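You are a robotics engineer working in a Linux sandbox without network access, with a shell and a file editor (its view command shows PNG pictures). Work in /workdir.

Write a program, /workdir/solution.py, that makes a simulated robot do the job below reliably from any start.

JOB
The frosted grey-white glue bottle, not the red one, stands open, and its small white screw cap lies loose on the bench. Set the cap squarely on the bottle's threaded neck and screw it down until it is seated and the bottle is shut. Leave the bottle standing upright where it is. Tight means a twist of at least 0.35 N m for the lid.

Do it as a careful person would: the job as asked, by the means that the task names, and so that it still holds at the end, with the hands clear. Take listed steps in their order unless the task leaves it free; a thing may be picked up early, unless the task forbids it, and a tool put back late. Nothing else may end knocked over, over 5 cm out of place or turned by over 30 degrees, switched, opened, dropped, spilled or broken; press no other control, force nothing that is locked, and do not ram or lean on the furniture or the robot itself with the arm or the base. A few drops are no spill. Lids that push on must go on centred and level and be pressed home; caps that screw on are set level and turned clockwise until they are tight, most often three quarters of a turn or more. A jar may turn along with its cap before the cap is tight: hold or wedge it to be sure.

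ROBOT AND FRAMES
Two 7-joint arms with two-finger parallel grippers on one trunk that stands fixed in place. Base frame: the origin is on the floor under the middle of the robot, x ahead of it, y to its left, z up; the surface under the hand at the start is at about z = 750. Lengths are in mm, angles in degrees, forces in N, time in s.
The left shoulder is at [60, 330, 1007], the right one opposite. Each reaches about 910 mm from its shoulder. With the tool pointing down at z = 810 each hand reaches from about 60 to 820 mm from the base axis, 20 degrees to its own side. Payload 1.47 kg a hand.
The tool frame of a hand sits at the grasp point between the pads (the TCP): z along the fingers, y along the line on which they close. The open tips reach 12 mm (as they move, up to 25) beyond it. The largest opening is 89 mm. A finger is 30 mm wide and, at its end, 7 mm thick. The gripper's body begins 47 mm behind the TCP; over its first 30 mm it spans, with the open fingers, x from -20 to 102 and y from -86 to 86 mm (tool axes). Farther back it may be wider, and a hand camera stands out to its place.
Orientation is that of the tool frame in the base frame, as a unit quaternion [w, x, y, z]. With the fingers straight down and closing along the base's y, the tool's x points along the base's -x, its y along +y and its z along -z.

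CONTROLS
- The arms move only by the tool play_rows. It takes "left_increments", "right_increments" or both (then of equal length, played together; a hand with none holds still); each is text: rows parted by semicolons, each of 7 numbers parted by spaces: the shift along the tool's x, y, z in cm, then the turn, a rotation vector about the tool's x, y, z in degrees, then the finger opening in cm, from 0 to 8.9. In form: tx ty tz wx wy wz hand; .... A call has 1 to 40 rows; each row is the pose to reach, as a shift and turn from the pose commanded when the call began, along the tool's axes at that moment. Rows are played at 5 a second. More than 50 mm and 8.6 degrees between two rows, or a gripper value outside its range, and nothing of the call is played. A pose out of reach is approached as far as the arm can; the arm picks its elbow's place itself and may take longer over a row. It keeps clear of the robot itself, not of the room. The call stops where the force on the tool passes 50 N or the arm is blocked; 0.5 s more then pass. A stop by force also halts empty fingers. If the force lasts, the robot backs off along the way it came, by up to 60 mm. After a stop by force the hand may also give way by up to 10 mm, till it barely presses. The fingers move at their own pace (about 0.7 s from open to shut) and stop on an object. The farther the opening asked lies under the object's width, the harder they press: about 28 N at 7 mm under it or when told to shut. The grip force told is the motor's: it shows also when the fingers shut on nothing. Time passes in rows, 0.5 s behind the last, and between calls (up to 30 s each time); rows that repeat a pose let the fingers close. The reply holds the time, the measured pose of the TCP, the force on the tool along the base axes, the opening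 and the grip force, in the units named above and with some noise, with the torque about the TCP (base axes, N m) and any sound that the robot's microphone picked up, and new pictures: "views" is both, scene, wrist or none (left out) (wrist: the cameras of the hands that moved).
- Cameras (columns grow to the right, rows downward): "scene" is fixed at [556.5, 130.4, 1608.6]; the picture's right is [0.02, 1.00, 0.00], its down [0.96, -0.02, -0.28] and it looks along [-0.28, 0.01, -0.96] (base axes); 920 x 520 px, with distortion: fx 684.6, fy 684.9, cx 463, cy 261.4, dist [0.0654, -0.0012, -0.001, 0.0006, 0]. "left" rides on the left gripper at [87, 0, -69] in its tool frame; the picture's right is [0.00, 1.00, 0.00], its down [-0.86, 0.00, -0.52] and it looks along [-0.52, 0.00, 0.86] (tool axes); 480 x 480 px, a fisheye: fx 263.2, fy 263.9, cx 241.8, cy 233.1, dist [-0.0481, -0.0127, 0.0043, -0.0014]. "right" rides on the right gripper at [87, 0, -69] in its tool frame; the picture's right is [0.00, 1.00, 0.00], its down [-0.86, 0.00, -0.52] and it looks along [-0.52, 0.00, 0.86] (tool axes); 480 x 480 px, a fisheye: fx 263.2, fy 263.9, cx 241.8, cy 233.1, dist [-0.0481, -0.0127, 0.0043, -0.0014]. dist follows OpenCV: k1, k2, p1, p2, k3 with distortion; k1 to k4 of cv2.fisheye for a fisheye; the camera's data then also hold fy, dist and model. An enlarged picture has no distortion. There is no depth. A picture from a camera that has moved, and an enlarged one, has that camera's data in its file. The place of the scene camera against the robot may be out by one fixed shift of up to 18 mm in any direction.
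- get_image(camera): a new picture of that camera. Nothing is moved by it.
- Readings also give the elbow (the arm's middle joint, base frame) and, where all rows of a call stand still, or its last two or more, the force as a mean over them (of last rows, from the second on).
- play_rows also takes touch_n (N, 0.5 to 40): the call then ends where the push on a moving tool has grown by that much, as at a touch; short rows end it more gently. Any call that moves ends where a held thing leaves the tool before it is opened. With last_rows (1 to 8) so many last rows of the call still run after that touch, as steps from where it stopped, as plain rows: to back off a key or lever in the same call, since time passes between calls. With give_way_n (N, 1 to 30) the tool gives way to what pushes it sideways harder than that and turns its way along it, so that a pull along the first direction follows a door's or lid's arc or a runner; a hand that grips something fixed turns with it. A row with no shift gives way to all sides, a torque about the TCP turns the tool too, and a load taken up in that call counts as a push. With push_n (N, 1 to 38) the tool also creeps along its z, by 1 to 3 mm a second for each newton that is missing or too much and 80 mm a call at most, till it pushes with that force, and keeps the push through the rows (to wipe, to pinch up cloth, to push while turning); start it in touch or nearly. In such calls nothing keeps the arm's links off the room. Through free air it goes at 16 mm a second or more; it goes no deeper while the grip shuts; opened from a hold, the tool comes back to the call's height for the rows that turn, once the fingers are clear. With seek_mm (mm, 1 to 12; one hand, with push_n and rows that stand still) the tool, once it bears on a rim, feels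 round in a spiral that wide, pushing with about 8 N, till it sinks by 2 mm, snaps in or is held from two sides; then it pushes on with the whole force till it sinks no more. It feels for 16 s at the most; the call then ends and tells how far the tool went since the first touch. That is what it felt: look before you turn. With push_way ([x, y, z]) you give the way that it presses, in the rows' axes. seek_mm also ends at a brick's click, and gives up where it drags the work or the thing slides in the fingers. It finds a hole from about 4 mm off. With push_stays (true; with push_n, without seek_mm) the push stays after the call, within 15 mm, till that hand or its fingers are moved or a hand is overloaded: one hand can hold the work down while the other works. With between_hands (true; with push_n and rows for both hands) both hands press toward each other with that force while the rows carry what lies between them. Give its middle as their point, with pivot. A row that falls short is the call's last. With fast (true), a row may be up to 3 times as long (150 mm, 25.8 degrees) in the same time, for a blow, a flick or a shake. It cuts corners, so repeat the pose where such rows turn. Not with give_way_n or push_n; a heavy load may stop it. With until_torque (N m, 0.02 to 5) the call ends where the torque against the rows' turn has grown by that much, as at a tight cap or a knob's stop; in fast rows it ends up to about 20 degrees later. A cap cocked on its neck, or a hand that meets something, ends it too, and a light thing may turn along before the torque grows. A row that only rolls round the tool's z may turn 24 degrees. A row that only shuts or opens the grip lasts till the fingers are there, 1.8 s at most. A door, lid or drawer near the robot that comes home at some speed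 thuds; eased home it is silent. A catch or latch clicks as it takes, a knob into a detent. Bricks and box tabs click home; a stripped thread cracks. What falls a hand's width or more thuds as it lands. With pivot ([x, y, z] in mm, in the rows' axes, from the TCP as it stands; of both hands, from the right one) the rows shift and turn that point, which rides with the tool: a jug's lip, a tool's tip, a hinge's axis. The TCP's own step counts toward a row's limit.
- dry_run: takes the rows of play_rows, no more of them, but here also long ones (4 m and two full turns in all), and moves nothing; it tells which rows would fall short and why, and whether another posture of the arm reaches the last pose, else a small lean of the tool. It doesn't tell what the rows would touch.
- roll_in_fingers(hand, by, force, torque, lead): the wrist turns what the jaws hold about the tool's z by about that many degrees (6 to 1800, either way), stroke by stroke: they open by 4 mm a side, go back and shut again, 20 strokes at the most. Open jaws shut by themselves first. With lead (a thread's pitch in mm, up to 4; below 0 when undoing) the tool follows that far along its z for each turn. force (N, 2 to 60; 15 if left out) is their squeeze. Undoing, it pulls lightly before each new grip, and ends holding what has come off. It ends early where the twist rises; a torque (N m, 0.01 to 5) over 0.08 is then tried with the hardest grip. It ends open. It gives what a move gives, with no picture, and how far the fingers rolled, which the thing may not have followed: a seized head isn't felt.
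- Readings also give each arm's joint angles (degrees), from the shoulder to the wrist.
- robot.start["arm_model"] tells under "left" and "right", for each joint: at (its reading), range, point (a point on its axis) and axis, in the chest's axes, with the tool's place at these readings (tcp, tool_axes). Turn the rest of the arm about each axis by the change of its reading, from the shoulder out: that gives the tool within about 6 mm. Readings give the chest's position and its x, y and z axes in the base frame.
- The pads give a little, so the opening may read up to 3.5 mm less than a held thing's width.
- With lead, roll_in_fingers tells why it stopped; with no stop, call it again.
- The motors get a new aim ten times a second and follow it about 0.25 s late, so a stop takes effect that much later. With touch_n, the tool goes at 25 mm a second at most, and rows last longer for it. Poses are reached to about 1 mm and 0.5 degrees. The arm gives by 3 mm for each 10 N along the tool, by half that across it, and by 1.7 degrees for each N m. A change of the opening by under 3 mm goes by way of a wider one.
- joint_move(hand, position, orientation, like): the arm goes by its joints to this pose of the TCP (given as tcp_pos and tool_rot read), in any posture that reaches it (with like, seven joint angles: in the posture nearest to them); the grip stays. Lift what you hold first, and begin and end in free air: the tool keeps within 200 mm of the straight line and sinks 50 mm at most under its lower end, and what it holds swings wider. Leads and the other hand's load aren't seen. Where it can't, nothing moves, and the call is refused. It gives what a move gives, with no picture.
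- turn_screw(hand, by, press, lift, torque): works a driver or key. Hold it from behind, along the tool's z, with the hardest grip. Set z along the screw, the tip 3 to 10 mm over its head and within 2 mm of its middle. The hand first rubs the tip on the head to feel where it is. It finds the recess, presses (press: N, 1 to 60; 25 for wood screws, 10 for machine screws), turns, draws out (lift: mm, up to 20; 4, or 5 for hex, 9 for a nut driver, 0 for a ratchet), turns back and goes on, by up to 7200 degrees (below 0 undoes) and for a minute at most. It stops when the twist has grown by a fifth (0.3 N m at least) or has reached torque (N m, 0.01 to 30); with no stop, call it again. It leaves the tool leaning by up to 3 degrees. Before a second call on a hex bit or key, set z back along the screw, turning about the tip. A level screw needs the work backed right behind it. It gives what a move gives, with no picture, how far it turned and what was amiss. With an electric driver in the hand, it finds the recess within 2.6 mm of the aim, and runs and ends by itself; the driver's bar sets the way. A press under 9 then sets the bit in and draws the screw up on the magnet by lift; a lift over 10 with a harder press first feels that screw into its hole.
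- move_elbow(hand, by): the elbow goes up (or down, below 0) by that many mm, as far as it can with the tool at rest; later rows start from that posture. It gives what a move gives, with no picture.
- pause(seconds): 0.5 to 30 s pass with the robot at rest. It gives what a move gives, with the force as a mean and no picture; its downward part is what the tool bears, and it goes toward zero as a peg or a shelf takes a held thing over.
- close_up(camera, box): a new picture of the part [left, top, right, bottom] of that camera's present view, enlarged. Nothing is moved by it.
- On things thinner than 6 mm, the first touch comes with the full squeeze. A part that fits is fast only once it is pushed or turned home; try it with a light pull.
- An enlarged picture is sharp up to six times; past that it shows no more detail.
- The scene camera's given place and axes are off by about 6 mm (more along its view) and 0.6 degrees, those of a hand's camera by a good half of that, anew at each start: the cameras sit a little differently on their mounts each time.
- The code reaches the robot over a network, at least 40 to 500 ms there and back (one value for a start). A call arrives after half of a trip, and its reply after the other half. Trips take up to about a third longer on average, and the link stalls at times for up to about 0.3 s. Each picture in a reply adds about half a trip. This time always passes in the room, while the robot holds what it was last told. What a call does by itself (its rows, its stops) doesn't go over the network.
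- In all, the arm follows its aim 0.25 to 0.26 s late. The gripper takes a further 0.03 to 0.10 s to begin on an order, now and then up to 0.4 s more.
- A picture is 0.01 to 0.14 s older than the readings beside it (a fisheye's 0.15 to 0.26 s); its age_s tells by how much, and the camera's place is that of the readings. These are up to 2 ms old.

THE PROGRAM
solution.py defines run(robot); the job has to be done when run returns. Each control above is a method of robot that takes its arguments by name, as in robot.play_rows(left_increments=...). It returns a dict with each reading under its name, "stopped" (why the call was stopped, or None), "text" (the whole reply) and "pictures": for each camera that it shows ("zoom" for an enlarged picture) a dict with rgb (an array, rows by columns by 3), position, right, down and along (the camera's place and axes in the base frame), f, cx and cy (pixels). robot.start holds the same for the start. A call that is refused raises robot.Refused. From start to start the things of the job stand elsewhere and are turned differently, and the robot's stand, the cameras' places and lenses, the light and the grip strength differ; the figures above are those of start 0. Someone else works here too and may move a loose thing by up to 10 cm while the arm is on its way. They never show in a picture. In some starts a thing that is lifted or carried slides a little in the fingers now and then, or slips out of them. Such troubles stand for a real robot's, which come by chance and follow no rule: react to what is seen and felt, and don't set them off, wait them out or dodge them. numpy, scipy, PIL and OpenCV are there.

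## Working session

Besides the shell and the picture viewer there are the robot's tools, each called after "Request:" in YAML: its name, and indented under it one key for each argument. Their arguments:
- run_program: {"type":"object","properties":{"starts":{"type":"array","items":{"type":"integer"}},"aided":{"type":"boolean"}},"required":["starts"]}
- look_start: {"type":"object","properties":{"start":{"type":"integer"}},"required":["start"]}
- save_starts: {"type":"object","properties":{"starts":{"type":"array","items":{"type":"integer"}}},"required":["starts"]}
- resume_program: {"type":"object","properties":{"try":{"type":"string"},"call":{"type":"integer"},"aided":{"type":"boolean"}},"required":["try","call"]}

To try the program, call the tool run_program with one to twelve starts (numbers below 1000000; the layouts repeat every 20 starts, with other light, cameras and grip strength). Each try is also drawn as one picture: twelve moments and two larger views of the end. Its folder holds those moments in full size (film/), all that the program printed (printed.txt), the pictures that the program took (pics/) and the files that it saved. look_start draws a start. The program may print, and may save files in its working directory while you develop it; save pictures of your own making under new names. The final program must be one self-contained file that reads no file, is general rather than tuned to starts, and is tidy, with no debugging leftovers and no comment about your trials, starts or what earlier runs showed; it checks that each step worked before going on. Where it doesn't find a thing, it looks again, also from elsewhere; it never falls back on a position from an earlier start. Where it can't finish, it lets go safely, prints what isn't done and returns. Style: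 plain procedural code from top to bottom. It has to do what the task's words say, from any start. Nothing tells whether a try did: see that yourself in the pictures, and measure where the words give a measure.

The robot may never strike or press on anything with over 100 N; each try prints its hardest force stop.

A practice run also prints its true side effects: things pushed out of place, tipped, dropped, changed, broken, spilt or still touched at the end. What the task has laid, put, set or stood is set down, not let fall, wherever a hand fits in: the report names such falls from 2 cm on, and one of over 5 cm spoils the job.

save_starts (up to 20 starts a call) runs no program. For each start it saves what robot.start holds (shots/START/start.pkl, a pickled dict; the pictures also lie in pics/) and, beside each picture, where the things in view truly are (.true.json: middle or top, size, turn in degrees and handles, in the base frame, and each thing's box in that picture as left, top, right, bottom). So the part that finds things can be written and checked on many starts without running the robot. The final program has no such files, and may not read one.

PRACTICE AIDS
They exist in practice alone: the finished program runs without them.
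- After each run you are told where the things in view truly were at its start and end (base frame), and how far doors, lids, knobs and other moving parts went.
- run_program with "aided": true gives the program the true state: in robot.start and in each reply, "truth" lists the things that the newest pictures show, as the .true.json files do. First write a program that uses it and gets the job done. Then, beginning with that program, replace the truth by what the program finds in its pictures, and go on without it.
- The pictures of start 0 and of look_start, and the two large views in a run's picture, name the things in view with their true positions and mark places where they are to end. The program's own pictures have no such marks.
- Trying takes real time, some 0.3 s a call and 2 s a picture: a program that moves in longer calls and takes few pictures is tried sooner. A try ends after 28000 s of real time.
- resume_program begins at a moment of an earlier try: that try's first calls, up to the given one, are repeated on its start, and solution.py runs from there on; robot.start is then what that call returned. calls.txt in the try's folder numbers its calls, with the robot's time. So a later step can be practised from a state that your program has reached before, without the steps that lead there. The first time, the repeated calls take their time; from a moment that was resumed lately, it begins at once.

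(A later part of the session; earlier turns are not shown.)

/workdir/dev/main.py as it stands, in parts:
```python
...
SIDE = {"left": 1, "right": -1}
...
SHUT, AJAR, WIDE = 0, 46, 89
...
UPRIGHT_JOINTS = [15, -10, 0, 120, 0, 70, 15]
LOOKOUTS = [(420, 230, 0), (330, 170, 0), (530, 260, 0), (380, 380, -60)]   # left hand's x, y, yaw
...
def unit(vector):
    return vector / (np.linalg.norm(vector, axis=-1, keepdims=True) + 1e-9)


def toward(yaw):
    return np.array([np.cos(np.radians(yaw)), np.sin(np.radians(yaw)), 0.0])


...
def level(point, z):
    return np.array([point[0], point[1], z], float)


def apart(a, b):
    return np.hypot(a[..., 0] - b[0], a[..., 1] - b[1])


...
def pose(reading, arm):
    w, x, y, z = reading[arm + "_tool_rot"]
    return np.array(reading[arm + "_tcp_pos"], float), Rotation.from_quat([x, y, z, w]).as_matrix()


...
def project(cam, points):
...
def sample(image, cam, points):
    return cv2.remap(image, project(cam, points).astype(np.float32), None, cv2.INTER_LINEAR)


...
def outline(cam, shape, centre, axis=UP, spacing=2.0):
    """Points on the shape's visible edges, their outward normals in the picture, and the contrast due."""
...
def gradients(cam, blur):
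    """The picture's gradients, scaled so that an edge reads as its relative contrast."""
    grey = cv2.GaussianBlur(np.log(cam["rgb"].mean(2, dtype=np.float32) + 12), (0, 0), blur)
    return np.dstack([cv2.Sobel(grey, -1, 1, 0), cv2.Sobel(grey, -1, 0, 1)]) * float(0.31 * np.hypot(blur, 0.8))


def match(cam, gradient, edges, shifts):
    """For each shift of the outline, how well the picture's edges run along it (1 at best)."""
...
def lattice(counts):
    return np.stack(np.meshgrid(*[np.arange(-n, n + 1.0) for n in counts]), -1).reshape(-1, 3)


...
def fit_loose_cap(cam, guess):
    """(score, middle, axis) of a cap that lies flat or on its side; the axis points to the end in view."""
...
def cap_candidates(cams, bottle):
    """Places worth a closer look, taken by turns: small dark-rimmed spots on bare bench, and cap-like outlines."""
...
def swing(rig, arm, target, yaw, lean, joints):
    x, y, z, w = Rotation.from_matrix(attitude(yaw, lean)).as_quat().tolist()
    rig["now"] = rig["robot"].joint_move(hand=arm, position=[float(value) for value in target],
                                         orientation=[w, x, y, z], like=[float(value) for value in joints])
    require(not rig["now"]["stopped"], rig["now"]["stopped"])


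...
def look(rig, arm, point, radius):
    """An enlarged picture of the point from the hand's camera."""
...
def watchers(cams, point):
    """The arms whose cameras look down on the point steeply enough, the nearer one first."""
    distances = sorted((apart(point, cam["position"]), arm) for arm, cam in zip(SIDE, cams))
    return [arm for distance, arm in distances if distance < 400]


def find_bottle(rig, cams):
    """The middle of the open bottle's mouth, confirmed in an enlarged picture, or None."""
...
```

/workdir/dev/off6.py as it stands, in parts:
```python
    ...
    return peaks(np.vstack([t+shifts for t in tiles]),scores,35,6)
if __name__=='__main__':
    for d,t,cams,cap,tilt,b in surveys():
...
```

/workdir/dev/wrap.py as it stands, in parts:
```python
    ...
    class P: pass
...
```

View /workdir/pics/s89.png

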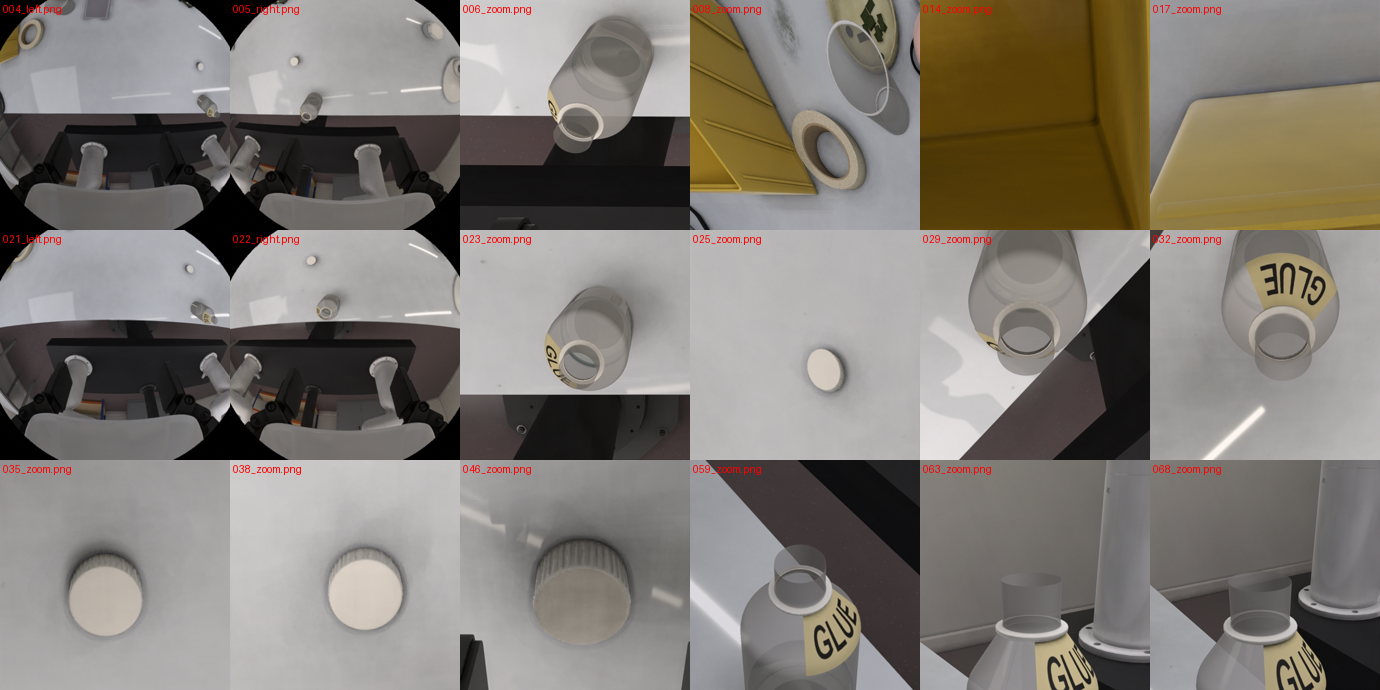

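View /workdir/pics/s81.png

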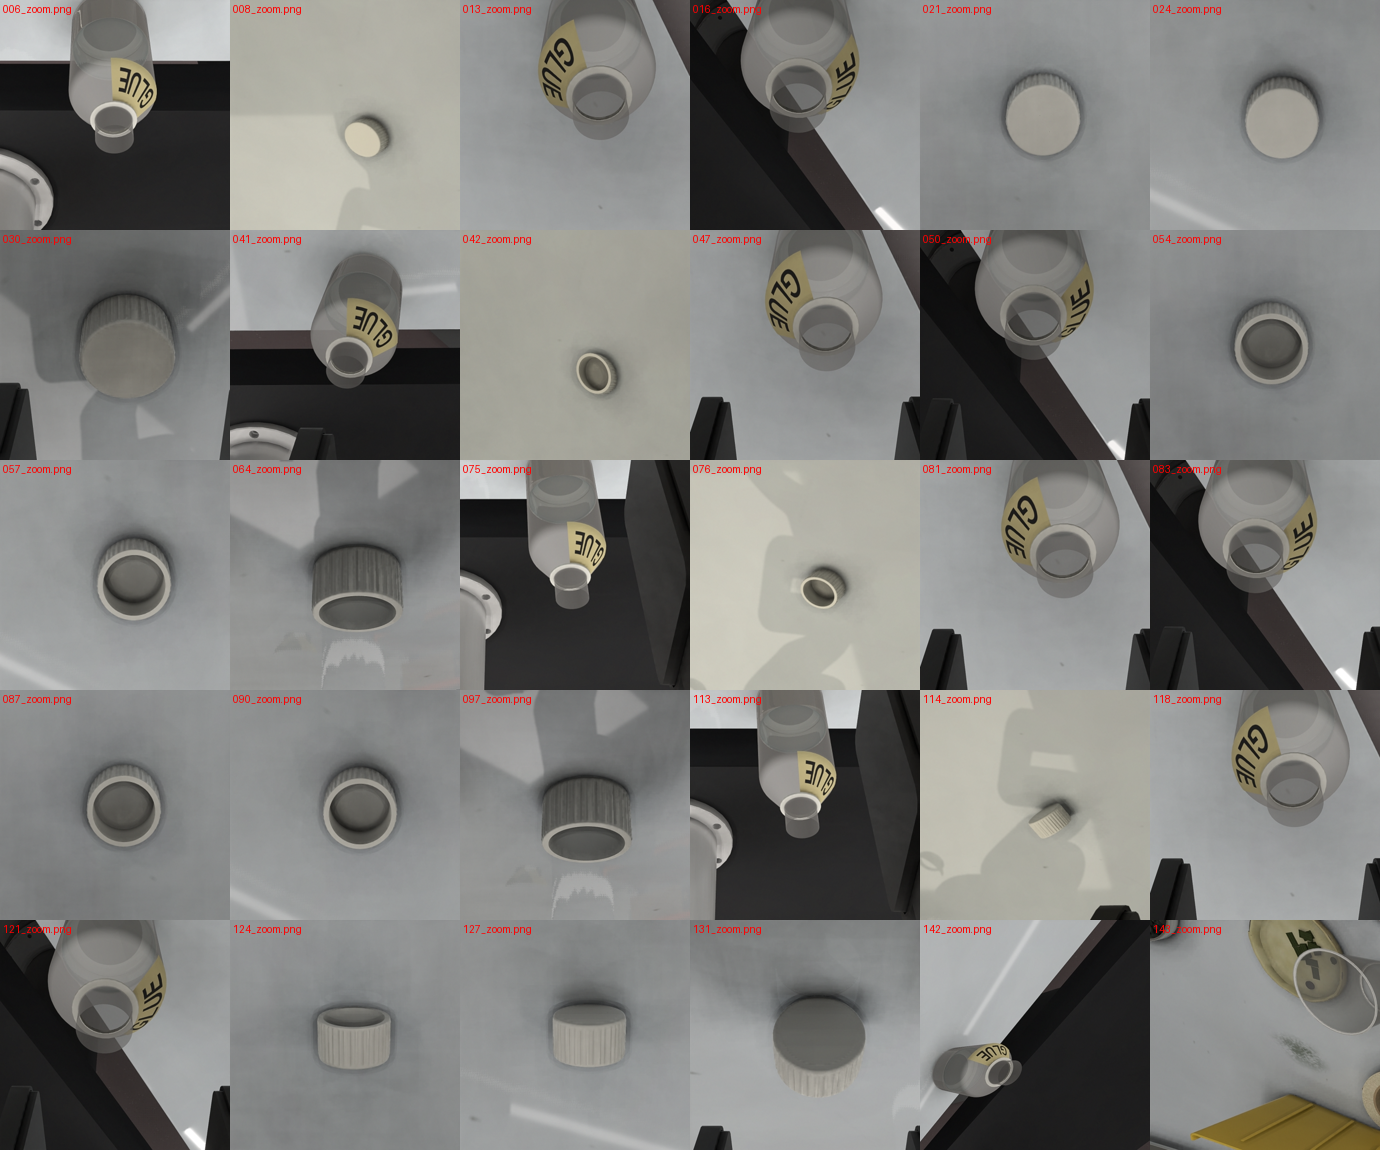

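```bash
cd /workdir/dev; cat > off8.py <<'EOF'
import json,sys,numpy as np,cv2,glob
from PIL import Image
import main as M
def load(p):
    j=json.load(open(p.replace('.png','.json')))
    c={k:(np.array(v) if isinstance(v,list) else v) for k,v in j.items()}
    c['rgb']=np.array(Image.open(p).convert('RGB'))
    c.setdefault('f',c.get('fx'))
    return c
if __name__=='__main__':
    d='/workdir/runs/019_start89/pics/'
    cams=[load(d+'004_left.png'),load(d+'005_right.png')]
    print({k:v for k,v in cams[0].items() if k!='rgb'})
    b=np.array([333,-123,873.])
    g=M.cap_candidates(cams,b)
    for x in g: print(x.round(),M.watchers(cams,x))
    z=load(d+'008_zoom.png')
    for x in g[:2]:
        print(M.project(z,x),z['rgb'].shape)
    r=M.fit_loose_cap(z,g[0]);print(r)
    im=z['rgb'].copy()
    for p in M.project(z,M.outline(z,M.CAP,r[1],r[2])[0]): cv2.circle(im,tuple(int(v) for v in p),1,(255,0,0),-1)
    Image.fromarray(im).save('/workdir/pics/a.png')
EOF
python3 off8.py
```

```text
{'position': array([ 506.7,  230.1, 1129.9]), 'right': array([-0.0026, -1.    ,  0.004 ]), 'down': array([-0.8558,  0.0042,  0.5173]), 'along': array([-0.5173, -0.0021, -0.8558]), 'f': 263.2, 'cx': 241.8, 'cy': 233.1, 'fy': 263.9, 'dist': array([-0.0481, -0.0127,  0.0043, -0.0014]), 'model': 'fisheye', 'age_s': 0.242}
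[550. 598. 758.] ['left']
[468. -66. 758.] ['right', 'left']
[642. 380. 758.] ['left']
[698. -12. 758.] ['right', 'left']
[424. 124. 758.] ['left', 'right']
[698. -30. 758.] ['right', 'left']
[422.  18. 758.] ['left', 'right']
[242.  80. 758.] ['left']
[306. 136. 758.] ['left']
[598. 262. 758.] ['left']
[247.91144802 381.34577385] (480, 480, 3)
[837.7438616  464.31600102] (480, 480, 3)
(np.float64(0.7140284354471382), array([539.689869  , 627.42207791, 764.        ]), array([ 0.9945219 , -0.10452846,  0.        ]))
```

View /workdir/pics/a.png

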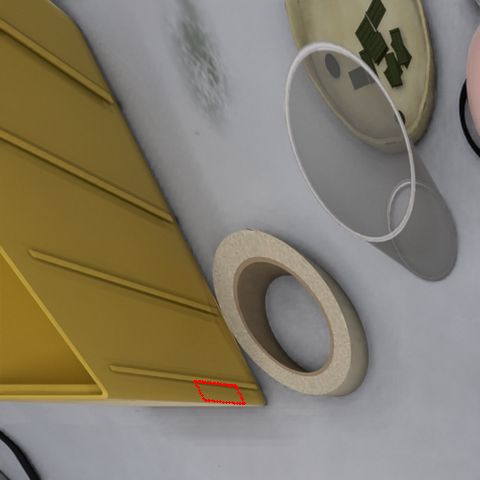

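```bash
cd /workdir/dev; cat > collect.py <<'EOF'

import pickle
def run(robot):
    rig = {"robot": robot, "now": robot.start, "gap": dict.fromkeys(SIDE, WIDE), "load": dict.fromkeys(SIDE), "setbacks": 0}
    out=[]
    for x, y, yaw in LOOKOUTS:
        for arm in sorted(SIDE, key=lambda arm: SIDE[arm] * pose(rig["now"], arm)[0][1]):
            swing(rig, arm, [x, y * SIDE[arm], 1060], yaw * SIDE[arm], 0, UPRIGHT_JOINTS)
        rs = [robot.get_image(camera=arm) for arm in SIDE]
        cams=[r["pictures"][arm] for r,arm in zip(rs,SIDE)]
        bottle = find_bottle(rig, cams)
        if bottle is None: print('no bottle',x,y); continue
        zs=[]
        for i,guess in enumerate(cap_candidates(cams,bottle)):
            for arm in watchers(cams,guess)[:1]:
                zs.append((i,guess,arm,look(rig,arm,guess,45)))
        out.append(dict(cams=cams,bottle=bottle,truth=rs[0]['truth']+rs[1]['truth'],zs=zs))
    pickle.dump(out,open('cands.pkl','wb'))
EOF
cat main.py collect.py > ../solution.py
```

```text
(no output)
```

Request:
run_program:
  starts: [89,81,90,86,94,97,87,80]
  aided: true

```text
start 89: the program ran to its end; ended at 82 s after 62 calls; force stops 0; side effects: none; picture: runs/021_start89/film.png
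truly, at the start (base frame, mm): glue bottle middle [333.0, -123.0, 811.0], turned -159.0 degrees; lid middle [470.0, -70.0, 758.0], turned 90.0 degrees; lid middle [700.0, 150.0, 878.0], turned 46.0 degrees; glue remover bottle middle [700.0, 150.0, 816.0], turned 46.0 degrees; drying fan vanes middle [483.0, -693.0, 1015.0], turned to 0.0 degrees (shut 0.0, open 180.0); dial middle [610.0, -510.0, 798.0], turned to 0.0 degrees (shut 0.0, open 355.0); glue-stained reject hull middle [743.0, -34.0, 767.0], turned 152.0 degrees; bag of spare wheels middle [642.0, 282.0, 754.0]; tank hull middle [760.0, 4.0, 759.0], turned 151.0 degrees; curing timer middle [610.0, -510.0, 767.0], turned 100.0 degrees; domed cream lid middle [716.0, 291.0, 779.0], turned 90.0 degrees; drying fan middle [446.0, -712.0, 949.0], turned 117.0 degrees; hand cream pot middle [716.0, 291.0, 759.0], turned 90.0 degrees; hair tie middle [717.0, 294.0, 752.0]; frosted plastic cup middle [659.0, 383.0, 793.0], turned 90.0 degrees; drying fan speed dial middle [508.0, -680.0, 797.0], turned to 0.0 degrees (shut 0.0, open 120.0)
truly, at the end (base frame, mm): glue bottle middle [333.0, -123.0, 811.0], turned -159.0 degrees; drying fan vanes middle [483.0, -693.0, 1015.0], turned to 0.0 degrees (shut 0.0, open 180.0); dial middle [610.0, -510.0, 798.0], turned to 0.0 degrees (shut 0.0, open 355.0); frosted plastic cup middle [659.0, 383.0, 793.0], turned 90.0 degrees; drying fan middle [446.0, -712.0, 949.0], turned 117.0 degrees; masking tape middle [595.0, 520.0, 762.0], turned 90.0 degrees; curing timer middle [610.0, -510.0, 767.0], turned 100.0 degrees; bag of spare wheels middle [642.0, 282.0, 754.0]; drying fan speed dial middle [508.0, -680.0, 797.0], turned to 0.0 degrees (shut 0.0, open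 120.0); lid middle [700.0, 150.0, 878.0], turned 46.0 degrees; lid middle [470.0, -70.0, 758.0], turned 90.0 degrees; domed cream lid middle [716.0, 291.0, 779.0], turned 90.0 degrees
truly, parts that move: drying fan vanes turns from 0 (shut) to 180 (open) degrees: 0 at the start, 0 to 0 on the way, 0 at the end; dial turns from 0 (shut) to 355 (open) degrees: 0 at the start, 0 to 0 on the way, 0 at the end; drying fan speed dial turns from 0 (shut) to 120 (open) degrees: 0 at the start, 0 to 0 on the way, 0 at the end

start 81: the program ran to its end; ended at 69 s after 59 calls; force stops 0; side effects: none; picture: runs/021_start81/film.png
truly, at the start (base frame, mm): glue bottle middle [257.0, 219.0, 811.0], turned 43.0 degrees; lid middle [420.0, -20.0, 758.0], turned 90.0 degrees; frosted plastic cup middle [609.0, 433.0, 793.0], turned 90.0 degrees; masking tape middle [545.0, 570.0, 762.0], turned 90.0 degrees; bag of spare wheels middle [592.0, 332.0, 754.0]; lid middle [650.0, 200.0, 878.0], turned 46.0 degrees; domed cream lid middle [666.0, 341.0, 779.0], turned 90.0 degrees; hand cream pot middle [666.0, 341.0, 759.0], turned 90.0 degrees; hair tie middle [667.0, 344.0, 752.0]; taped flap dish middle [697.0, 444.0, 756.0], turned 90.0 degrees; reject bin middle [595.0, 720.0, 813.0], turned 90.0 degrees; glue remover bottle middle [650.0, 200.0, 816.0], turned 46.0 degrees; glue-stained reject hull middle [693.0, 16.0, 767.0], turned 152.0 degrees; wheel dish middle [743.0, 329.0, 757.0], turned 90.0 degrees; tank hull middle [710.0, 55.0, 759.0], turned 151.0 degrees
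truly, at the end (base frame, mm): glue bottle middle [257.0, 219.0, 811.0], turned 43.0 degrees; drying fan vanes middle [433.0, -643.0, 1015.0], turned to 0.0 degrees (shut 0.0, open 180.0); dial middle [560.0, -460.0, 798.0], turned to 0.0 degrees (shut 0.0, open 355.0); drying fan middle [396.0, -662.0, 949.0], turned 117.0 degrees; curing timer middle [560.0, -460.0, 767.0], turned 100.0 degrees; frosted plastic cup middle [609.0, 433.0, 793.0], turned 90.0 degrees; drying fan speed dial middle [458.0, -630.0, 797.0], turned to 0.0 degrees (shut 0.0, open 120.0); bag of spare wheels middle [592.0, 332.0, 754.0]; masking tape middle [545.0, 570.0, 762.0], turned 90.0 degrees; domed cream lid middle [666.0, 341.0, 779.0], turned 90.0 degrees; glue remover bottle middle [650.0, 200.0, 816.0], turned 46.0 degrees; hand cream pot middle [666.0, 341.0, 759.0], turned 90.0 degrees; hair tie middle [667.0, 344.0, 752.0]; mud flap middle [688.0, 429.0, 754.0], turned -171.0 degrees; mud flap middle [697.0, 422.0, 754.0], turned 10.0 degrees; mud flap middle [697.0, 438.0, 754.0], turned 121.0 degrees
truly, parts that move: dial turns from 0 (shut) to 355 (open) degrees: 0 at the start, 0 to 0 on the way, 0 at the end; drying fan vanes turns from 0 (shut) to 180 (open) degrees: 0 at the start, 0 to 0 on the way, 0 at the end; drying fan speed dial turns from 0 (shut) to 120 (open) degrees: 0 at the start, 0 to 0 on the way, 0 at the end

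start 90: the program ran to its end; ended at 75 s after 62 calls; force stops 0; side effects: none; picture: runs/021_start90/film.png
truly, at the start (base frame, mm): glue bottle middle [545.0, 138.0, 811.0], turned -111.0 degrees; lid middle [520.0, -70.0, 758.0], turned 90.0 degrees; lid middle [750.0, 150.0, 878.0], turned 46.0 degrees; bag of spare wheels middle [692.0, 282.0, 754.0]; glue remover bottle middle [750.0, 150.0, 816.0], turned 46.0 degrees; frosted plastic cup middle [709.0, 383.0, 793.0], turned 90.0 degrees; domed cream lid middle [766.0, 291.0, 779.0], turned 90.0 degrees; hand cream pot middle [766.0, 291.0, 759.0], turned 90.0 degrees; hair tie middle [767.0, 294.0, 752.0]; masking tape middle [645.0, 520.0, 762.0], turned 90.0 degrees
truly, at the end (base frame, mm): glue bottle middle [545.0, 138.0, 811.0], turned -111.0 degrees; drying fan vanes middle [533.0, -693.0, 1015.0], turned to 0.0 degrees (shut 0.0, open 180.0); drying fan middle [496.0, -712.0, 949.0], turned 117.0 degrees; dial middle [660.0, -510.0, 798.0], turned to 0.0 degrees (shut 0.0, open 355.0); masking tape middle [645.0, 520.0, 762.0], turned 90.0 degrees; curing timer middle [660.0, -510.0, 767.0], turned 100.0 degrees; frosted plastic cup middle [709.0, 383.0, 793.0], turned 90.0 degrees; drying fan speed dial middle [558.0, -680.0, 797.0], turned to 0.0 degrees (shut 0.0, open 120.0); bag of spare wheels middle [692.0, 282.0, 754.0]
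truly, parts that move: dial turns from 0 (shut) to 355 (open) degrees: 0 at the start, 0 to 0 on the way, 0 at the end; drying fan vanes turns from 0 (shut) to 180 (open) degrees: 0 at the start, 0 to 0 on the way, 0 at the end; drying fan speed dial turns from 0 (shut) to 120 (open) degrees: 0 at the start, 0 to 0 on the way, 0 at the end
no bottle 380 380

start 86: the program ran to its end; ended at 49 s after 53 calls; force stops 0; side effects: none; picture: runs/021_start86/film.png
truly, at the start (base frame, mm): glue bottle middle [471.0, -176.0, 811.0], turned -106.0 degrees; lid middle [470.0, -70.0, 758.0], turned 90.0 degrees; lid middle [700.0, 150.0, 878.0], turned 46.0 degrees; glue remover bottle middle [700.0, 150.0, 816.0], turned 46.0 degrees; bag of spare wheels middle [642.0, 282.0, 754.0]; glue-stained reject hull middle [743.0, -34.0, 767.0], turned 152.0 degrees; tank hull middle [760.0, 5.0, 759.0], turned 151.0 degrees; drying fan vanes middle [483.0, -693.0, 1015.0], turned to 0.0 degrees (shut 0.0, open 180.0); domed cream lid middle [716.0, 291.0, 779.0], turned 90.0 degrees; hand cream pot middle [716.0, 291.0, 759.0], turned 90.0 degrees; hair tie middle [717.0, 294.0, 752.0]; frosted plastic cup middle [659.0, 383.0, 793.0], turned 90.0 degrees; dial middle [610.0, -510.0, 798.0], turned to 0.0 degrees (shut 0.0, open 355.0); spare wheel middle [777.0, 256.0, 753.0], turned 90.0 degrees; taped toothpick middle [801.0, 189.0, 752.0], turned -173.0 degrees; spare wheel middle [801.0, 232.0, 751.0], turned 90.0 degrees
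truly, at the end (base frame, mm): glue bottle middle [471.0, -176.0, 811.0], turned -106.0 degrees; drying fan vanes middle [483.0, -693.0, 1015.0], turned to 0.0 degrees (shut 0.0, open 180.0); dial middle [610.0, -510.0, 798.0], turned to 0.0 degrees (shut 0.0, open 355.0); frosted plastic cup middle [659.0, 383.0, 793.0], turned 90.0 degrees; drying fan middle [446.0, -712.0, 949.0], turned 117.0 degrees; masking tape middle [595.0, 520.0, 762.0], turned 90.0 degrees; curing timer middle [610.0, -510.0, 767.0], turned 100.0 degrees; bag of spare wheels middle [642.0, 282.0, 754.0]; drying fan speed dial middle [508.0, -680.0, 797.0], turned to 0.0 degrees (shut 0.0, open 120.0); lid middle [700.0, 150.0, 878.0], turned 46.0 degrees; lid middle [470.0, -70.0, 758.0], turned 90.0 degrees; domed cream lid middle [716.0, 291.0, 779.0], turned 90.0 degrees
truly, parts that move: drying fan vanes turns from 0 (shut) to 180 (open) degrees: 0 at the start, 0 to 0 on the way, 0 at the end; dial turns from 0 (shut) to 355 (open) degrees: 0 at the start, 0 to 0 on the way, 0 at the end; drying fan speed dial turns from 0 (shut) to 120 (open) degrees: 0 at the start, 0 to 0 on the way, 0 at the end
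no bottle 380 380

start 94: the program ran to its end; ended at 62 s after 52 calls; force stops 0; side effects: none; picture: runs/021_start94/film.png
truly, at the start (base frame, mm): glue bottle middle [456.0, 135.0, 811.0], turned -49.0 degrees; lid middle [650.0, 200.0, 878.0], turned 46.0 degrees; lid middle [420.0, -20.0, 758.0], turned 90.0 degrees; bag of spare wheels middle [592.0, 332.0, 754.0]; frosted plastic cup middle [609.0, 433.0, 793.0], turned 90.0 degrees; glue remover bottle middle [650.0, 200.0, 816.0], turned 46.0 degrees; domed cream lid middle [666.0, 341.0, 779.0], turned 90.0 degrees; hand cream pot middle [666.0, 341.0, 759.0], turned 90.0 degrees; hair tie middle [667.0, 344.0, 752.0]; glue-stained reject hull middle [693.0, 16.0, 767.0], turned 152.0 degrees; masking tape middle [545.0, 570.0, 762.0], turned 90.0 degrees; tank hull middle [710.0, 55.0, 759.0], turned 151.0 degrees; taped flap dish middle [697.0, 444.0, 756.0], turned 90.0 degrees; wheel dish middle [743.0, 329.0, 757.0], turned 90.0 degrees
truly, at the end (base frame, mm): glue bottle middle [456.0, 135.0, 811.0], turned -49.0 degrees; drying fan vanes middle [433.0, -643.0, 1015.0], turned to 0.0 degrees (shut 0.0, open 180.0); dial middle [560.0, -460.0, 798.0], turned to 0.0 degrees (shut 0.0, open 355.0); drying fan middle [396.0, -662.0, 949.0], turned 117.0 degrees; curing timer middle [560.0, -460.0, 767.0], turned 100.0 degrees; frosted plastic cup middle [609.0, 433.0, 793.0], turned 90.0 degrees; drying fan speed dial middle [458.0, -630.0, 797.0], turned to 0.0 degrees (shut 0.0, open 120.0); lid middle [650.0, 200.0, 878.0], turned 46.0 degrees; bag of spare wheels middle [592.0, 332.0, 754.0]; masking tape middle [545.0, 570.0, 762.0], turned 90.0 degrees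; domed cream lid middle [666.0, 341.0, 779.0], turned 90.0 degrees; glue remover bottle middle [650.0, 200.0, 816.0], turned 46.0 degrees; hand cream pot middle [666.0, 341.0, 759.0], turned 90.0 degrees; hair tie middle [667.0, 344.0, 752.0]; mud flap middle [697.0, 422.0, 754.0], turned 10.0 degrees; taped flap dish middle [697.0, 444.0, 756.0], turned 90.0 degrees
truly, parts that move: dial turns from 0 (shut) to 355 (open) degrees: 0 at the start, 0 to 0 on the way, 0 at the end; drying fan vanes turns from 0 (shut) to 180 (open) degrees: 0 at the start, 0 to 0 on the way, 0 at the end; drying fan speed dial turns from 0 (shut) to 120 (open) degrees: 0 at the start, 0 to 0 on the way, 0 at the end
no bottle 380 380

start 97: the program ran to its end; ended at 53 s after 62 calls; force stops 0; side effects: none; picture: runs/021_start97/film.png
truly, at the start (base frame, mm): glue bottle middle [472.0, 330.0, 811.0], turned 20.0 degrees; lid middle [520.0, -20.0, 758.0], turned 90.0 degrees; lid middle [750.0, 200.0, 878.0], turned 46.0 degrees; masking tape middle [645.0, 570.0, 762.0], turned 90.0 degrees; frosted plastic cup middle [709.0, 433.0, 793.0], turned 90.0 degrees; glue remover bottle middle [750.0, 200.0, 816.0], turned 46.0 degrees; glue-stained reject hull middle [793.0, 16.0, 767.0], turned 152.0 degrees
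truly, at the end (base frame, mm): glue bottle middle [472.0, 330.0, 811.0], turned 20.0 degrees; drying fan vanes middle [533.0, -643.0, 1015.0], turned to 0.0 degrees (shut 0.0, open 180.0); drying fan middle [496.0, -662.0, 949.0], turned 117.0 degrees; dial middle [660.0, -460.0, 798.0], turned to 0.0 degrees (shut 0.0, open 355.0); drying fan speed dial middle [558.0, -630.0, 797.0], turned to 0.0 degrees (shut 0.0, open 120.0); curing timer middle [660.0, -460.0, 767.0], turned 100.0 degrees; frosted plastic cup middle [709.0, 433.0, 793.0], turned 90.0 degrees; bag of spare wheels middle [692.0, 332.0, 754.0]; masking tape middle [645.0, 570.0, 762.0], turned 90.0 degrees; lid middle [750.0, 200.0, 878.0], turned 46.0 degrees
truly, parts that move: dial turns from 0 (shut) to 355 (open) degrees: 0 at the start, 0 to 0 on the way, 0 at the end; drying fan vanes turns from 0 (shut) to 180 (open) degrees: 0 at the start, 0 to 0 on the way, 0 at the end; drying fan speed dial turns from 0 (shut) to 120 (open) degrees: 0 at the start, 0 to 0 on the way, 0 at the end

start 87: the program ran to its end; ended at 68 s after 55 calls; force stops 0; side effects: none; picture: runs/021_start87/film.png
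truly, at the start (base frame, mm): glue bottle middle [427.0, 201.0, 811.0], turned 160.0 degrees; lid middle [420.0, -70.0, 758.0], turned 90.0 degrees; frosted plastic cup middle [609.0, 383.0, 793.0], turned 90.0 degrees; lid middle [650.0, 150.0, 878.0], turned 46.0 degrees; masking tape middle [545.0, 520.0, 762.0], turned 90.0 degrees; glue-stained reject hull middle [693.0, -34.0, 767.0], turned 152.0 degrees; bag of spare wheels middle [592.0, 282.0, 754.0]; glue remover bottle middle [650.0, 150.0, 816.0], turned 46.0 degrees; tank hull middle [710.0, 5.0, 759.0], turned 151.0 degrees; domed cream lid middle [666.0, 291.0, 779.0], turned 90.0 degrees; hand cream pot middle [666.0, 291.0, 759.0], turned 90.0 degrees; hair tie middle [667.0, 294.0, 752.0]; taped flap dish middle [697.0, 394.0, 756.0], turned 90.0 degrees; reject bin middle [595.0, 670.0, 813.0], turned 90.0 degrees
truly, at the end (base frame, mm): glue bottle middle [427.0, 201.0, 811.0], turned 160.0 degrees; drying fan vanes middle [433.0, -693.0, 1015.0], turned to 0.0 degrees (shut 0.0, open 180.0); dial middle [560.0, -510.0, 798.0], turned to 0.0 degrees (shut 0.0, open 355.0); frosted plastic cup middle [609.0, 383.0, 793.0], turned 90.0 degrees; curing timer middle [560.0, -510.0, 767.0], turned 100.0 degrees; masking tape middle [545.0, 520.0, 762.0], turned 90.0 degrees; bag of spare wheels middle [592.0, 282.0, 754.0]; drying fan middle [396.0, -712.0, 949.0], turned 117.0 degrees; drying fan speed dial middle [458.0, -680.0, 797.0], turned to 0.0 degrees (shut 0.0, open 120.0); domed cream lid middle [666.0, 291.0, 779.0], turned 90.0 degrees; hair tie crimp middle [644.0, 295.0, 752.0], turned 87.0 degrees; hatch cover middle [667.0, 382.0, 752.0], turned 90.0 degrees; hand cream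 pot middle [666.0, 291.0, 759.0], turned 90.0 degrees; hair tie middle [667.0, 294.0, 752.0]; lid middle [420.0, -70.0, 758.0], turned 90.0 degrees; mud flap middle [688.0, 379.0, 754.0], turned -171.0 degrees
truly, parts that move: dial turns from 0 (shut) to 355 (open) degrees: 0 at the start, 0 to 0 on the way, 0 at the end; drying fan vanes turns from 0 (shut) to 180 (open) degrees: 0 at the start, 0 to 0 on the way, 0 at the end; drying fan speed dial turns from 0 (shut) to 120 (open) degrees: 0 at the start, 0 to 0 on the way, 0 at the end

start 80: the program ran to its end; ended at 83 s after 57 calls; force stops 0; side effects: none; picture: runs/021_start80/film.png
truly, at the start (base frame, mm): glue bottle middle [493.0, 156.0, 811.0], turned -90.0 degrees; lid middle [470.0, -20.0, 758.0], turned 90.0 degrees; lid middle [700.0, 200.0, 878.0], turned 46.0 degrees; glue remover bottle middle [700.0, 200.0, 816.0], turned 46.0 degrees; bag of spare wheels middle [642.0, 332.0, 754.0]; frosted plastic cup middle [659.0, 433.0, 793.0], turned 90.0 degrees
truly, at the end (base frame, mm): glue bottle middle [493.0, 156.0, 811.0], turned -90.0 degrees; drying fan vanes middle [483.0, -643.0, 1015.0], turned to 0.0 degrees (shut 0.0, open 180.0); drying fan middle [446.0, -662.0, 949.0], turned 117.0 degrees; dial middle [610.0, -460.0, 798.0], turned to 0.0 degrees (shut 0.0, open 355.0); curing timer middle [610.0, -460.0, 767.0], turned 100.0 degrees; drying fan speed dial middle [508.0, -630.0, 797.0], turned to 0.0 degrees (shut 0.0, open 120.0); frosted plastic cup middle [659.0, 433.0, 793.0], turned 90.0 degrees; bag of spare wheels middle [642.0, 332.0, 754.0]; masking tape middle [595.0, 570.0, 762.0], turned 90.0 degrees; domed cream lid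 middle [716.0, 341.0, 779.0], turned 90.0 degrees; glue remover bottle middle [700.0, 200.0, 816.0], turned 46.0 degrees
truly, parts that move: dial turns from 0 (shut) to 355 (open) degrees: 0 at the start, 0 to 0 on the way, 0 at the end; drying fan vanes turns from 0 (shut) to 180 (open) degrees: 0 at the start, 0 to 0 on the way, 0 at the end; drying fan speed dial turns from 0 (shut) to 120 (open) degrees: 0 at the start, 0 to 0 on the way, 0 at the end
no bottle 380 380
```

```bash
cd /workdir/dev; nproc; cat > off9.py <<'EOF'
import pickle,glob,numpy as np,cv2
from multiprocessing import Pool
import main as M
cv2.setNumThreads(1)
def job(a):
    name,k,i,guess,z,true=a
    s,p,ax=M.fit_loose_cap(z,guess)
    return dict(name=name,k=k,i=i,guess=guess,z=z,s=s,p=p,ax=ax,true=true is not None and M.apart(p,true)<18,truepos=true)
if __name__=='__main__':
    jobs=[]
    for f in sorted(glob.glob('../runs/021_*/cands.pkl')):
        out=pickle.load(open(f,'rb'))
        true=[np.array(t['centre'],float) for o in out for t in o['truth'] if t['name']=='lid' and t['centre'][2]<770][0]
        for k,o in enumerate(out):
            for i,g,arm,z in o['zs']: jobs.append((f.split('/')[2],k,i,g,z,true))
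    print(len(jobs))
    with Pool() as P: R=P.map(job,jobs,4)
    pickle.dump(R,open('cand_fits.pkl','wb'))
    print('true',[(r['k'],r['i'],round(r['s'],2)) for r in R if r['true']])
    for r in sorted(R,key=lambda r:-r['s']):
        if not r['true'] and r['s']>0.48: print(r['name'],r['k'],r['i'],round(r['s'],2),r['p'].round(),'flat' if r['ax'][2] else 'side')
EOF
time python3 off9.py | sed 's/np.float64//g'
```

```text
2
277
true [(0, 0, (0.77)), (0, 1, (0.77)), (1, 0, (0.82)), (1, 1, (0.8)), (2, 0, (0.72)), (2, 1, (0.7)), (0, 0, (0.74)), (0, 1, (0.73)), (1, 0, (0.79)), (1, 1, (0.79)), (2, 0, (0.77)), (2, 1, (0.76)), (0, 0, (0.78)), (0, 1, (0.8)), (1, 0, (0.82)), (1, 1, (0.82)), (2, 0, (0.71)), (2, 1, (0.71)), (0, 0, (0.77)), (0, 1, (0.77)), (1, 0, (0.85)), (1, 1, (0.85)), (2, 1, (0.71)), (0, 0, (0.82)), (0, 1, (0.81)), (1, 0, (0.83)), (1, 1, (0.84)), (2, 0, (0.71)), (2, 1, (0.71)), (0, 0, (0.78)), (0, 1, (0.78)), (0, 5, (0.78)), (1, 0, (0.81)), (1, 1, (0.81)), (1, 5, (0.83)), (2, 0, (0.73)), (2, 1, (0.72)), (2, 2, (0.71)), (0, 0, (0.74)), (0, 1, (0.74)), (1, 0, (0.79)), (1, 1, (0.8)), (2, 1, (0.75)), (0, 0, (0.77)), (0, 1, (0.79)), (1, 0, (0.79)), (1, 1, (0.79)), (2, 0, (0.66)), (2, 1, (0.66)), (2, 2, (0.68))]
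021_start89 0 2 0.71 [540. 629. 764.] side
021_start90 0 2 0.71 [596. 617. 764.] side
021_start86 0 3 0.7 [538. 634. 764.] side
021_start86 2 5 0.65 [535. 610. 764.] side
021_start87 0 2 0.64 [493. 615. 764.] side
021_start89 2 9 0.64 [537. 608. 764.] side
021_start94 0 6 0.61 [677.  39. 764.] side
021_start81 0 9 0.57 [676.  44. 764.] side
021_start87 0 4 0.56 [661. -17. 764.] side
021_start87 3 4 0.56 [493. 620. 764.] side
021_start89 3 6 0.55 [545. 617. 764.] side
021_start81 0 4 0.55 [675.  45. 764.] side
021_start90 0 10 0.55 [ 195. -427.  764.] side
021_start94 0 10 0.55 [670.  45. 764.] side
021_start87 0 6 0.55 [677.  -8. 764.] side
021_start89 0 6 0.54 [702. -19. 764.] side
021_start80 2 6 0.54 [725.  39. 764.] side
021_start86 0 6 0.54 [705. -10. 764.] side
021_start89 0 4 0.54 [702. -18. 764.] side
021_start97 2 4 0.53 [773.  46. 764.] side
021_start86 1 10 0.53 [258. -58. 764.] side
021_start86 2 3 0.53 [731. 611. 764.] side
021_start89 2 2 0.53 [731. 607. 764.] side
021_start94 2 7 0.52 [732. -13. 764.] side
021_start80 1 8 0.52 [264. -56. 764.] side
021_start94 0 4 0.52 [670.  43. 764.] side
021_start90 2 8 0.52 [781.  -7. 764.] side
021_start80 2 8 0.52 [779. -13. 764.] side
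021_start87 3 11 0.52 [749. 310. 764.] side
021_start80 2 4 0.52 [725.  40. 764.] side
021_start81 2 8 0.52 [728. -11. 764.] side
021_start81 1 6 0.51 [233. 198. 764.] side
021_start89 2 10 0.51 [773. -69. 764.] side
021_start87 3 5 0.5 [ 197. -433.  764.] side
021_start89 3 3 0.5 [ 187. -443.  764.] side
021_start80 0 8 0.5 [207. 444. 764.] side
021_start87 1 10 0.5 [199. 436. 764.] side
021_start81 3 3 0.5 [732. 310. 758.] flat
021_start80 0 6 0.5 [712.  24. 758.] flat
021_start89 3 5 0.5 [191. 438. 764.] side
021_start94 1 6 0.5 [597. 459. 764.] side
021_start97 3 5 0.5 [191. 437. 764.] side
021_start97 2 9 0.5 [757. 450. 764.] side
021_start97 3 9 0.49 [ 195. -436.  764.] side
021_start86 2 8 0.49 [704.  -8. 764.] side
021_start87 3 7 0.48 [194. 433. 764.] side
021_start90 2 6 0.48 [742. -19. 764.] side
real	1m28.040s
user	2m43.077s
sys	0m9.658s
```

```bash
cd /workdir/dev; cat > off10.py <<'EOF'
# gather true caps seen in survey zooms (any pose) from earlier logs
import pickle,glob,numpy as np,cv2,re,os
import main as M
from multiprocessing import Pool
cv2.setNumThreads(1)
def job(a):
    name,z,guess,true,tilt=a
    s,p,ax=M.fit_loose_cap(z,guess)
    return dict(name=name,z=z,guess=guess,s=s,p=p,ax=ax,true=M.apart(p,true)<20,tilt=tilt,truepos=true)
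if __name__=='__main__':
    jobs=[]
    for f in sorted(glob.glob('../runs/0*/log.pkl')):
        n=int(f.split('/')[2][:3])
        if n<10: continue
        try: L=pickle.load(open(f,'rb'))
        except Exception as e: continue
        for e in L:
            r=e[2]
            z=r.get('pictures',{}).get('zoom')
            if z is None or z['position'][2]<1100 or not r.get('truth'): continue
            for t in r['truth']:
                if t['name']=='lid' and t['centre'][2]<770:
                    c=np.array(t['centre'],float)
                    px=M.project(z,c)
                    if np.abs(px-240).max()<150 and (t['tilt']>20 or n>=14):
                        jobs.append((f.split('/')[2]+'#'+e[0],z,c+[4,3,0],c,t['tilt']))
    print(len(jobs))
    with Pool() as P: R=P.map(job,jobs,2)
    pickle.dump(R,open('true_fits.pkl','wb'))
    print([(int(r['tilt']),round(float(r['s']),2),bool(r['true'])) for r in R if r['tilt']>20 or r['s']<0.66])
EOF
time python3 off10.py
```

```text
103
[(180, 0.79, True), (180, 0.66, True), (90, 0.64, True), (90, 0.65, True), (180, 0.78, True), (180, 0.73, True), (180, 0.81, True), (180, 0.66, True), (180, 0.8, True), (180, 0.76, True), (90, 0.61, True), (90, 0.63, True), (180, 0.85, True), (90, 0.49, True), (180, 0.86, True), (90, 0.64, True), (90, 0.64, True), (180, 0.41, True), (180, 0.42, True), (180, 0.64, True), (90, 0.68, True), (0, 0.41, True), (0, 0.41, True)]
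real	0m21.947s
user	0m26.116s
sys	0m4.844s
```

```bash
cd /workdir/dev; cat > off11.py <<'EOF'
import pickle,numpy as np,cv2
import main as M
from PIL import Image
R=pickle.load(open('cand_fits.pkl','rb'));T=pickle.load(open('true_fits.pkl','rb'))
def feats(r):
    z,p,ax=r['z'],r['p'],r['ax']
    ins=M.sample(z['rgb'],z,(p+5*M.lattice((1,1,1)))[None])[0].astype(float)
    col=np.median(ins,0)
    ring=np.array([[M.level(p,M.BENCH+8)+rad*M.toward(a) for a in range(0,360,10)] for rad in (30,34,38)])
    rc=M.sample(z['rgb'],z,ring).reshape(-1,3).astype(float)
    g=M.gradients(z,1.5)
    e=M.outline(z,M.CAP,p,ax)
    ray=M.unit(p-z['position']);a=M.unit(np.cross(ray,z['down']));b=np.cross(ray,a)
    sh=np.array([d*(np.cos(t)*a+np.sin(t)*b) for t in np.radians(np.arange(0,360,5)) for d in (8,)])
    riv=M.match(z,M.gradients(z,2),e,sh).max()
    s0=M.match(z,M.gradients(z,2),e,np.zeros((1,3)))[0]
    gm=np.linalg.norm(M.sample(g,z,ring),axis=-1)
    return col.min()/col.max(), col.mean(), col.mean()/(np.median(rc)+1), s0-riv, (gm>0.06).mean()
def show(rows,title):
    print(title)
    for r in rows: print('  ',r['name'][-14:],r['p'].round()[:2],'flat' if r['ax'][2] else 'side',r.get('tilt',''),round(r['s'],2),np.round(feats(r),2))
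show([r for r in T if r['true'] and (r['tilt']>20 or r['s']<0.66)],'true odd')
F=np.array([feats(r) for r in R+T if r['true'] and r.get('tilt',0)<20]);print('true upright',np.percentile(F,[0,5,50,95,100],axis=0).round(2))
fa=sorted([r for r in R if not r['true'] and r['s']>0.45],key=lambda r:-r['s'])
show(fa[:48],'false')
EOF
python3 off11.py
```

```text
true odd
   0_start17#far1 [415. -13.] flat 180 0.79 [9.7000e-01 1.1933e+02 6.2000e-01 3.3000e-01 1.0000e-02]
   0_start17#far1 [417.  -9.] flat 180 0.66 [8.9000e-01 1.0833e+02 6.0000e-01 1.9000e-01 2.0000e-02]
   0_start17#far2 [423. -30.] side 90 0.64 [  0.96 110.     0.55   0.36   0.  ]
   0_start17#far2 [425. -24.] side 90 0.65 [8.8000e-01 1.8067e+02 9.6000e-01 3.6000e-01 3.0000e-02]
   0_start17#far4 [449. -17.] flat 180 0.78 [  0.98 111.     0.62   0.29   0.  ]
   0_start17#far4 [450. -11.] flat 180 0.73 [  0.89 102.     0.63   0.22   0.  ]
   10_start8#far1 [410. -14.] flat 180 0.81 [  0.95 126.33   0.61   0.29   0.  ]
   10_start8#far1 [410. -11.] flat 180 0.66 [8.3000e-01 1.1233e+02 6.0000e-01 2.1000e-01 1.0000e-02]
   10_start8#far2 [424. -60.] flat 180 0.8 [  0.95 120.67   0.6    0.3    0.  ]
   10_start8#far2 [425. -55.] flat 180 0.76 [  0.81 110.67   0.64   0.12   0.  ]
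   10_start8#far3 [426. -38.] side 90 0.61 [  0.95 199.33   1.01   0.28   0.  ]
   10_start8#far3 [426. -34.] side 90 0.63 [8.30e-01 1.75e+02 9.70e-01 3.10e-01 6.00e-02]
   4_start2005#57 [416. 249.] flat 180 0.85 [ 0.82 99.33  0.65  0.38  0.  ]
   4_start2005#90 [411. -83.] side 90 0.49 [  0.93 178.     0.95   0.19   0.  ]
   4_start3000#57 [446. 208.] flat 180 0.86 [ 0.88 98.    0.65  0.4   0.  ]
   4_start3000#88 [483. -31.] side 90 0.64 [  0.95 170.     0.98   0.25   0.  ]
   4_start4008#36 [489. -60.] side 90 0.64 [  0.97 177.33   1.07   0.36   0.  ]
   _start14018#77 [500. 218.] side 180 0.41 [9.6e-01 9.5e+01 7.1e-01 4.0e-02 3.0e-01]
   _start14018#78 [501. 217.] side 180 0.42 [  0.96 109.67   0.71   0.11   0.22]
   _start14018#79 [514. 211.] flat 180 0.64 [ 0.99 83.67  0.61  0.21  0.19]
   start14018#109 [456.  -5.] side 90 0.68 [  0.98 171.33   1.04   0.34   0.  ]
   7_start6115#34 [503.  61.] flat 0 0.41 [9.3000e-01 1.3233e+02 7.7000e-01 8.0000e-02 1.9000e-01]
   7_start6115#36 [502.  61.] flat 0 0.41 [9.20e-01 1.32e+02 7.70e-01 1.10e-01 1.80e-01]
true upright [[8.2000e-01 1.3200e+02 7.7000e-01 8.0000e-02 0.0000e+00]
 [8.5000e-01 1.5007e+02 1.0700e+00 1.8000e-01 0.0000e+00]
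 [9.2000e-01 1.7933e+02 1.1000e+00 3.6000e-01 0.0000e+00]
 [9.9000e-01 2.1032e+02 1.1200e+00 5.8000e-01 2.4000e-01]
 [9.9000e-01 2.3300e+02 1.1500e+00 6.3000e-01 2.7000e-01]]
false
   021_start89 [540. 629.] side  0.71 [ 0.34 68.33  0.7   0.    0.26]
   021_start90 [596. 617.] side  0.71 [ 0.4  88.33  0.71 -0.    0.31]
   021_start86 [538. 634.] side  0.7 [ 0.37 79.33  0.73  0.    0.27]
   021_start86 [535. 610.] side  0.65 [3.900e-01 7.733e+01 7.400e-01 3.000e-02 2.300e-01]
   021_start87 [493. 615.] side  0.64 [ 3.4e-01  8.8e+01  7.0e-01 -4.0e-02  3.0e-01]
   021_start89 [537. 608.] side  0.64 [3.7e-01 7.6e+01 7.2e-01 2.0e-02 2.2e-01]
   021_start94 [677.  39.] side  0.61 [ 0.84 17.67  0.36  0.07  0.7 ]
   021_start81 [676.  44.] side  0.57 [ 0.88 24.33  0.41  0.03  0.58]
   021_start87 [661. -17.] side  0.56 [ 0.82 62.33  0.49  0.13  0.41]
   021_start87 [493. 620.] side  0.56 [3.500e-01 8.867e+01 7.700e-01 3.000e-02 2.200e-01]
   021_start89 [545. 617.] side  0.55 [3.600e-01 7.467e+01 7.600e-01 4.000e-02 2.100e-01]
   021_start81 [675.  45.] side  0.55 [ 9.000e-01  2.933e+01  4.900e-01 -1.000e-02  5.400e-01]
   021_start90 [ 195. -427.] side  0.55 [ 0.79 25.33  0.45  0.05  0.17]
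   021_start94 [670.  45.] side  0.55 [ 0.86 26.33  0.44 -0.09  0.57]
   021_start87 [677.  -8.] side  0.55 [ 0.86 19.33  0.36 -0.    0.63]
   021_start89 [702. -19.] side  0.54 [ 0.79 58.    0.5   0.11  0.41]
   021_start80 [725.  39.] side  0.54 [ 0.79 17.33  0.3   0.06  0.62]
   021_start86 [705. -10.] side  0.54 [ 0.82 51.    0.49  0.11  0.4 ]
   021_start89 [702. -18.] side  0.54 [ 0.8  54.    0.5   0.09  0.42]
   021_start97 [773.  46.] side  0.53 [ 0.83 27.33  0.38  0.    0.57]
   021_start86 [258. -58.] side  0.53 [ 9.700e-01  2.867e+01  6.500e-01 -2.000e-02  7.000e-02]
   021_start86 [731. 611.] side  0.53 [ 0.41 69.67  0.81  0.08  0.43]
   021_start89 [731. 607.] side  0.53 [ 0.36 64.33  0.81  0.07  0.42]
   021_start94 [732. -13.] side  0.52 [8.900e-01 5.333e+01 4.200e-01 1.000e-02 3.100e-01]
   021_start80 [264. -56.] side  0.52 [ 0.85 30.67  0.64 -0.04  0.05]
   021_start94 [670.  43.] side  0.52 [ 9.300e-01  2.933e+01  4.500e-01 -1.000e-02  5.700e-01]
   021_start90 [781.  -7.] side  0.52 [ 0.84 22.67  0.38 -0.04  0.67]
   021_start80 [779. -13.] side  0.52 [ 0.85 49.    0.36  0.07  0.28]
   021_start87 [749. 310.] side  0.52 [ 9.30e-01  1.00e+02  1.05e+00 -9.00e-02  6.40e-01]
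   021_start80 [725.  40.] side  0.52 [ 0.8  18.33  0.32  0.05  0.67]
   021_start81 [728. -11.] side  0.52 [ 8.200e-01  5.533e+01  4.200e-01 -3.000e-02  2.900e-01]
   021_start81 [233. 198.] side  0.51 [6.8000e-01 1.3433e+02 1.3400e+00 8.0000e-02 1.7000e-01]
   021_start89 [773. -69.] side  0.51 [ 0.85 58.33  0.42  0.08  0.29]
   021_start87 [ 197. -433.] side  0.5 [ 1.   13.    0.24  0.13  0.09]
   021_start89 [ 187. -443.] side  0.5 [ 0.96 27.33  0.32  0.13  0.06]
   021_start80 [207. 444.] side  0.5 [8.000e-01 8.067e+01 1.080e+00 2.000e-02 8.000e-02]
   021_start87 [199. 436.] side  0.5 [ 8.400e-01  5.633e+01  1.040e+00 -1.000e-02  1.700e-01]
   021_start81 [732. 310.] flat  0.5 [  0.96 110.67   1.19   0.18   0.85]
   021_start80 [712.  24.] flat  0.5 [7.500e-01 5.467e+01 4.800e-01 1.000e-02 4.500e-01]
   021_start89 [191. 438.] side  0.5 [ 0.89 17.67  0.26  0.12  0.06]
   021_start94 [597. 459.] side  0.5 [8.800e-01 9.233e+01 7.300e-01 2.000e-02 1.700e-01]
   021_start97 [191. 437.] side  0.5 [ 0.83 26.33  0.29  0.12  0.06]
   021_start97 [757. 450.] side  0.5 [9.4000e-01 1.0067e+02 8.2000e-01 1.0000e-02 5.0000e-01]
   021_start97 [ 195. -436.] side  0.49 [ 0.93 26.    0.31  0.15  0.03]
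   021_start86 [704.  -8.] side  0.49 [ 0.85 48.    0.45  0.1   0.4 ]
   021_start87 [194. 433.] side  0.48 [ 1.   12.    0.22  0.13  0.12]
   021_start90 [742. -19.] side  0.48 [ 0.8  63.33  0.46  0.08  0.39]
   021_start87 [681. 351.] side  0.48 [6.9000e-01 1.0333e+02 9.3000e-01 5.0000e-02 5.6000e-01]
```

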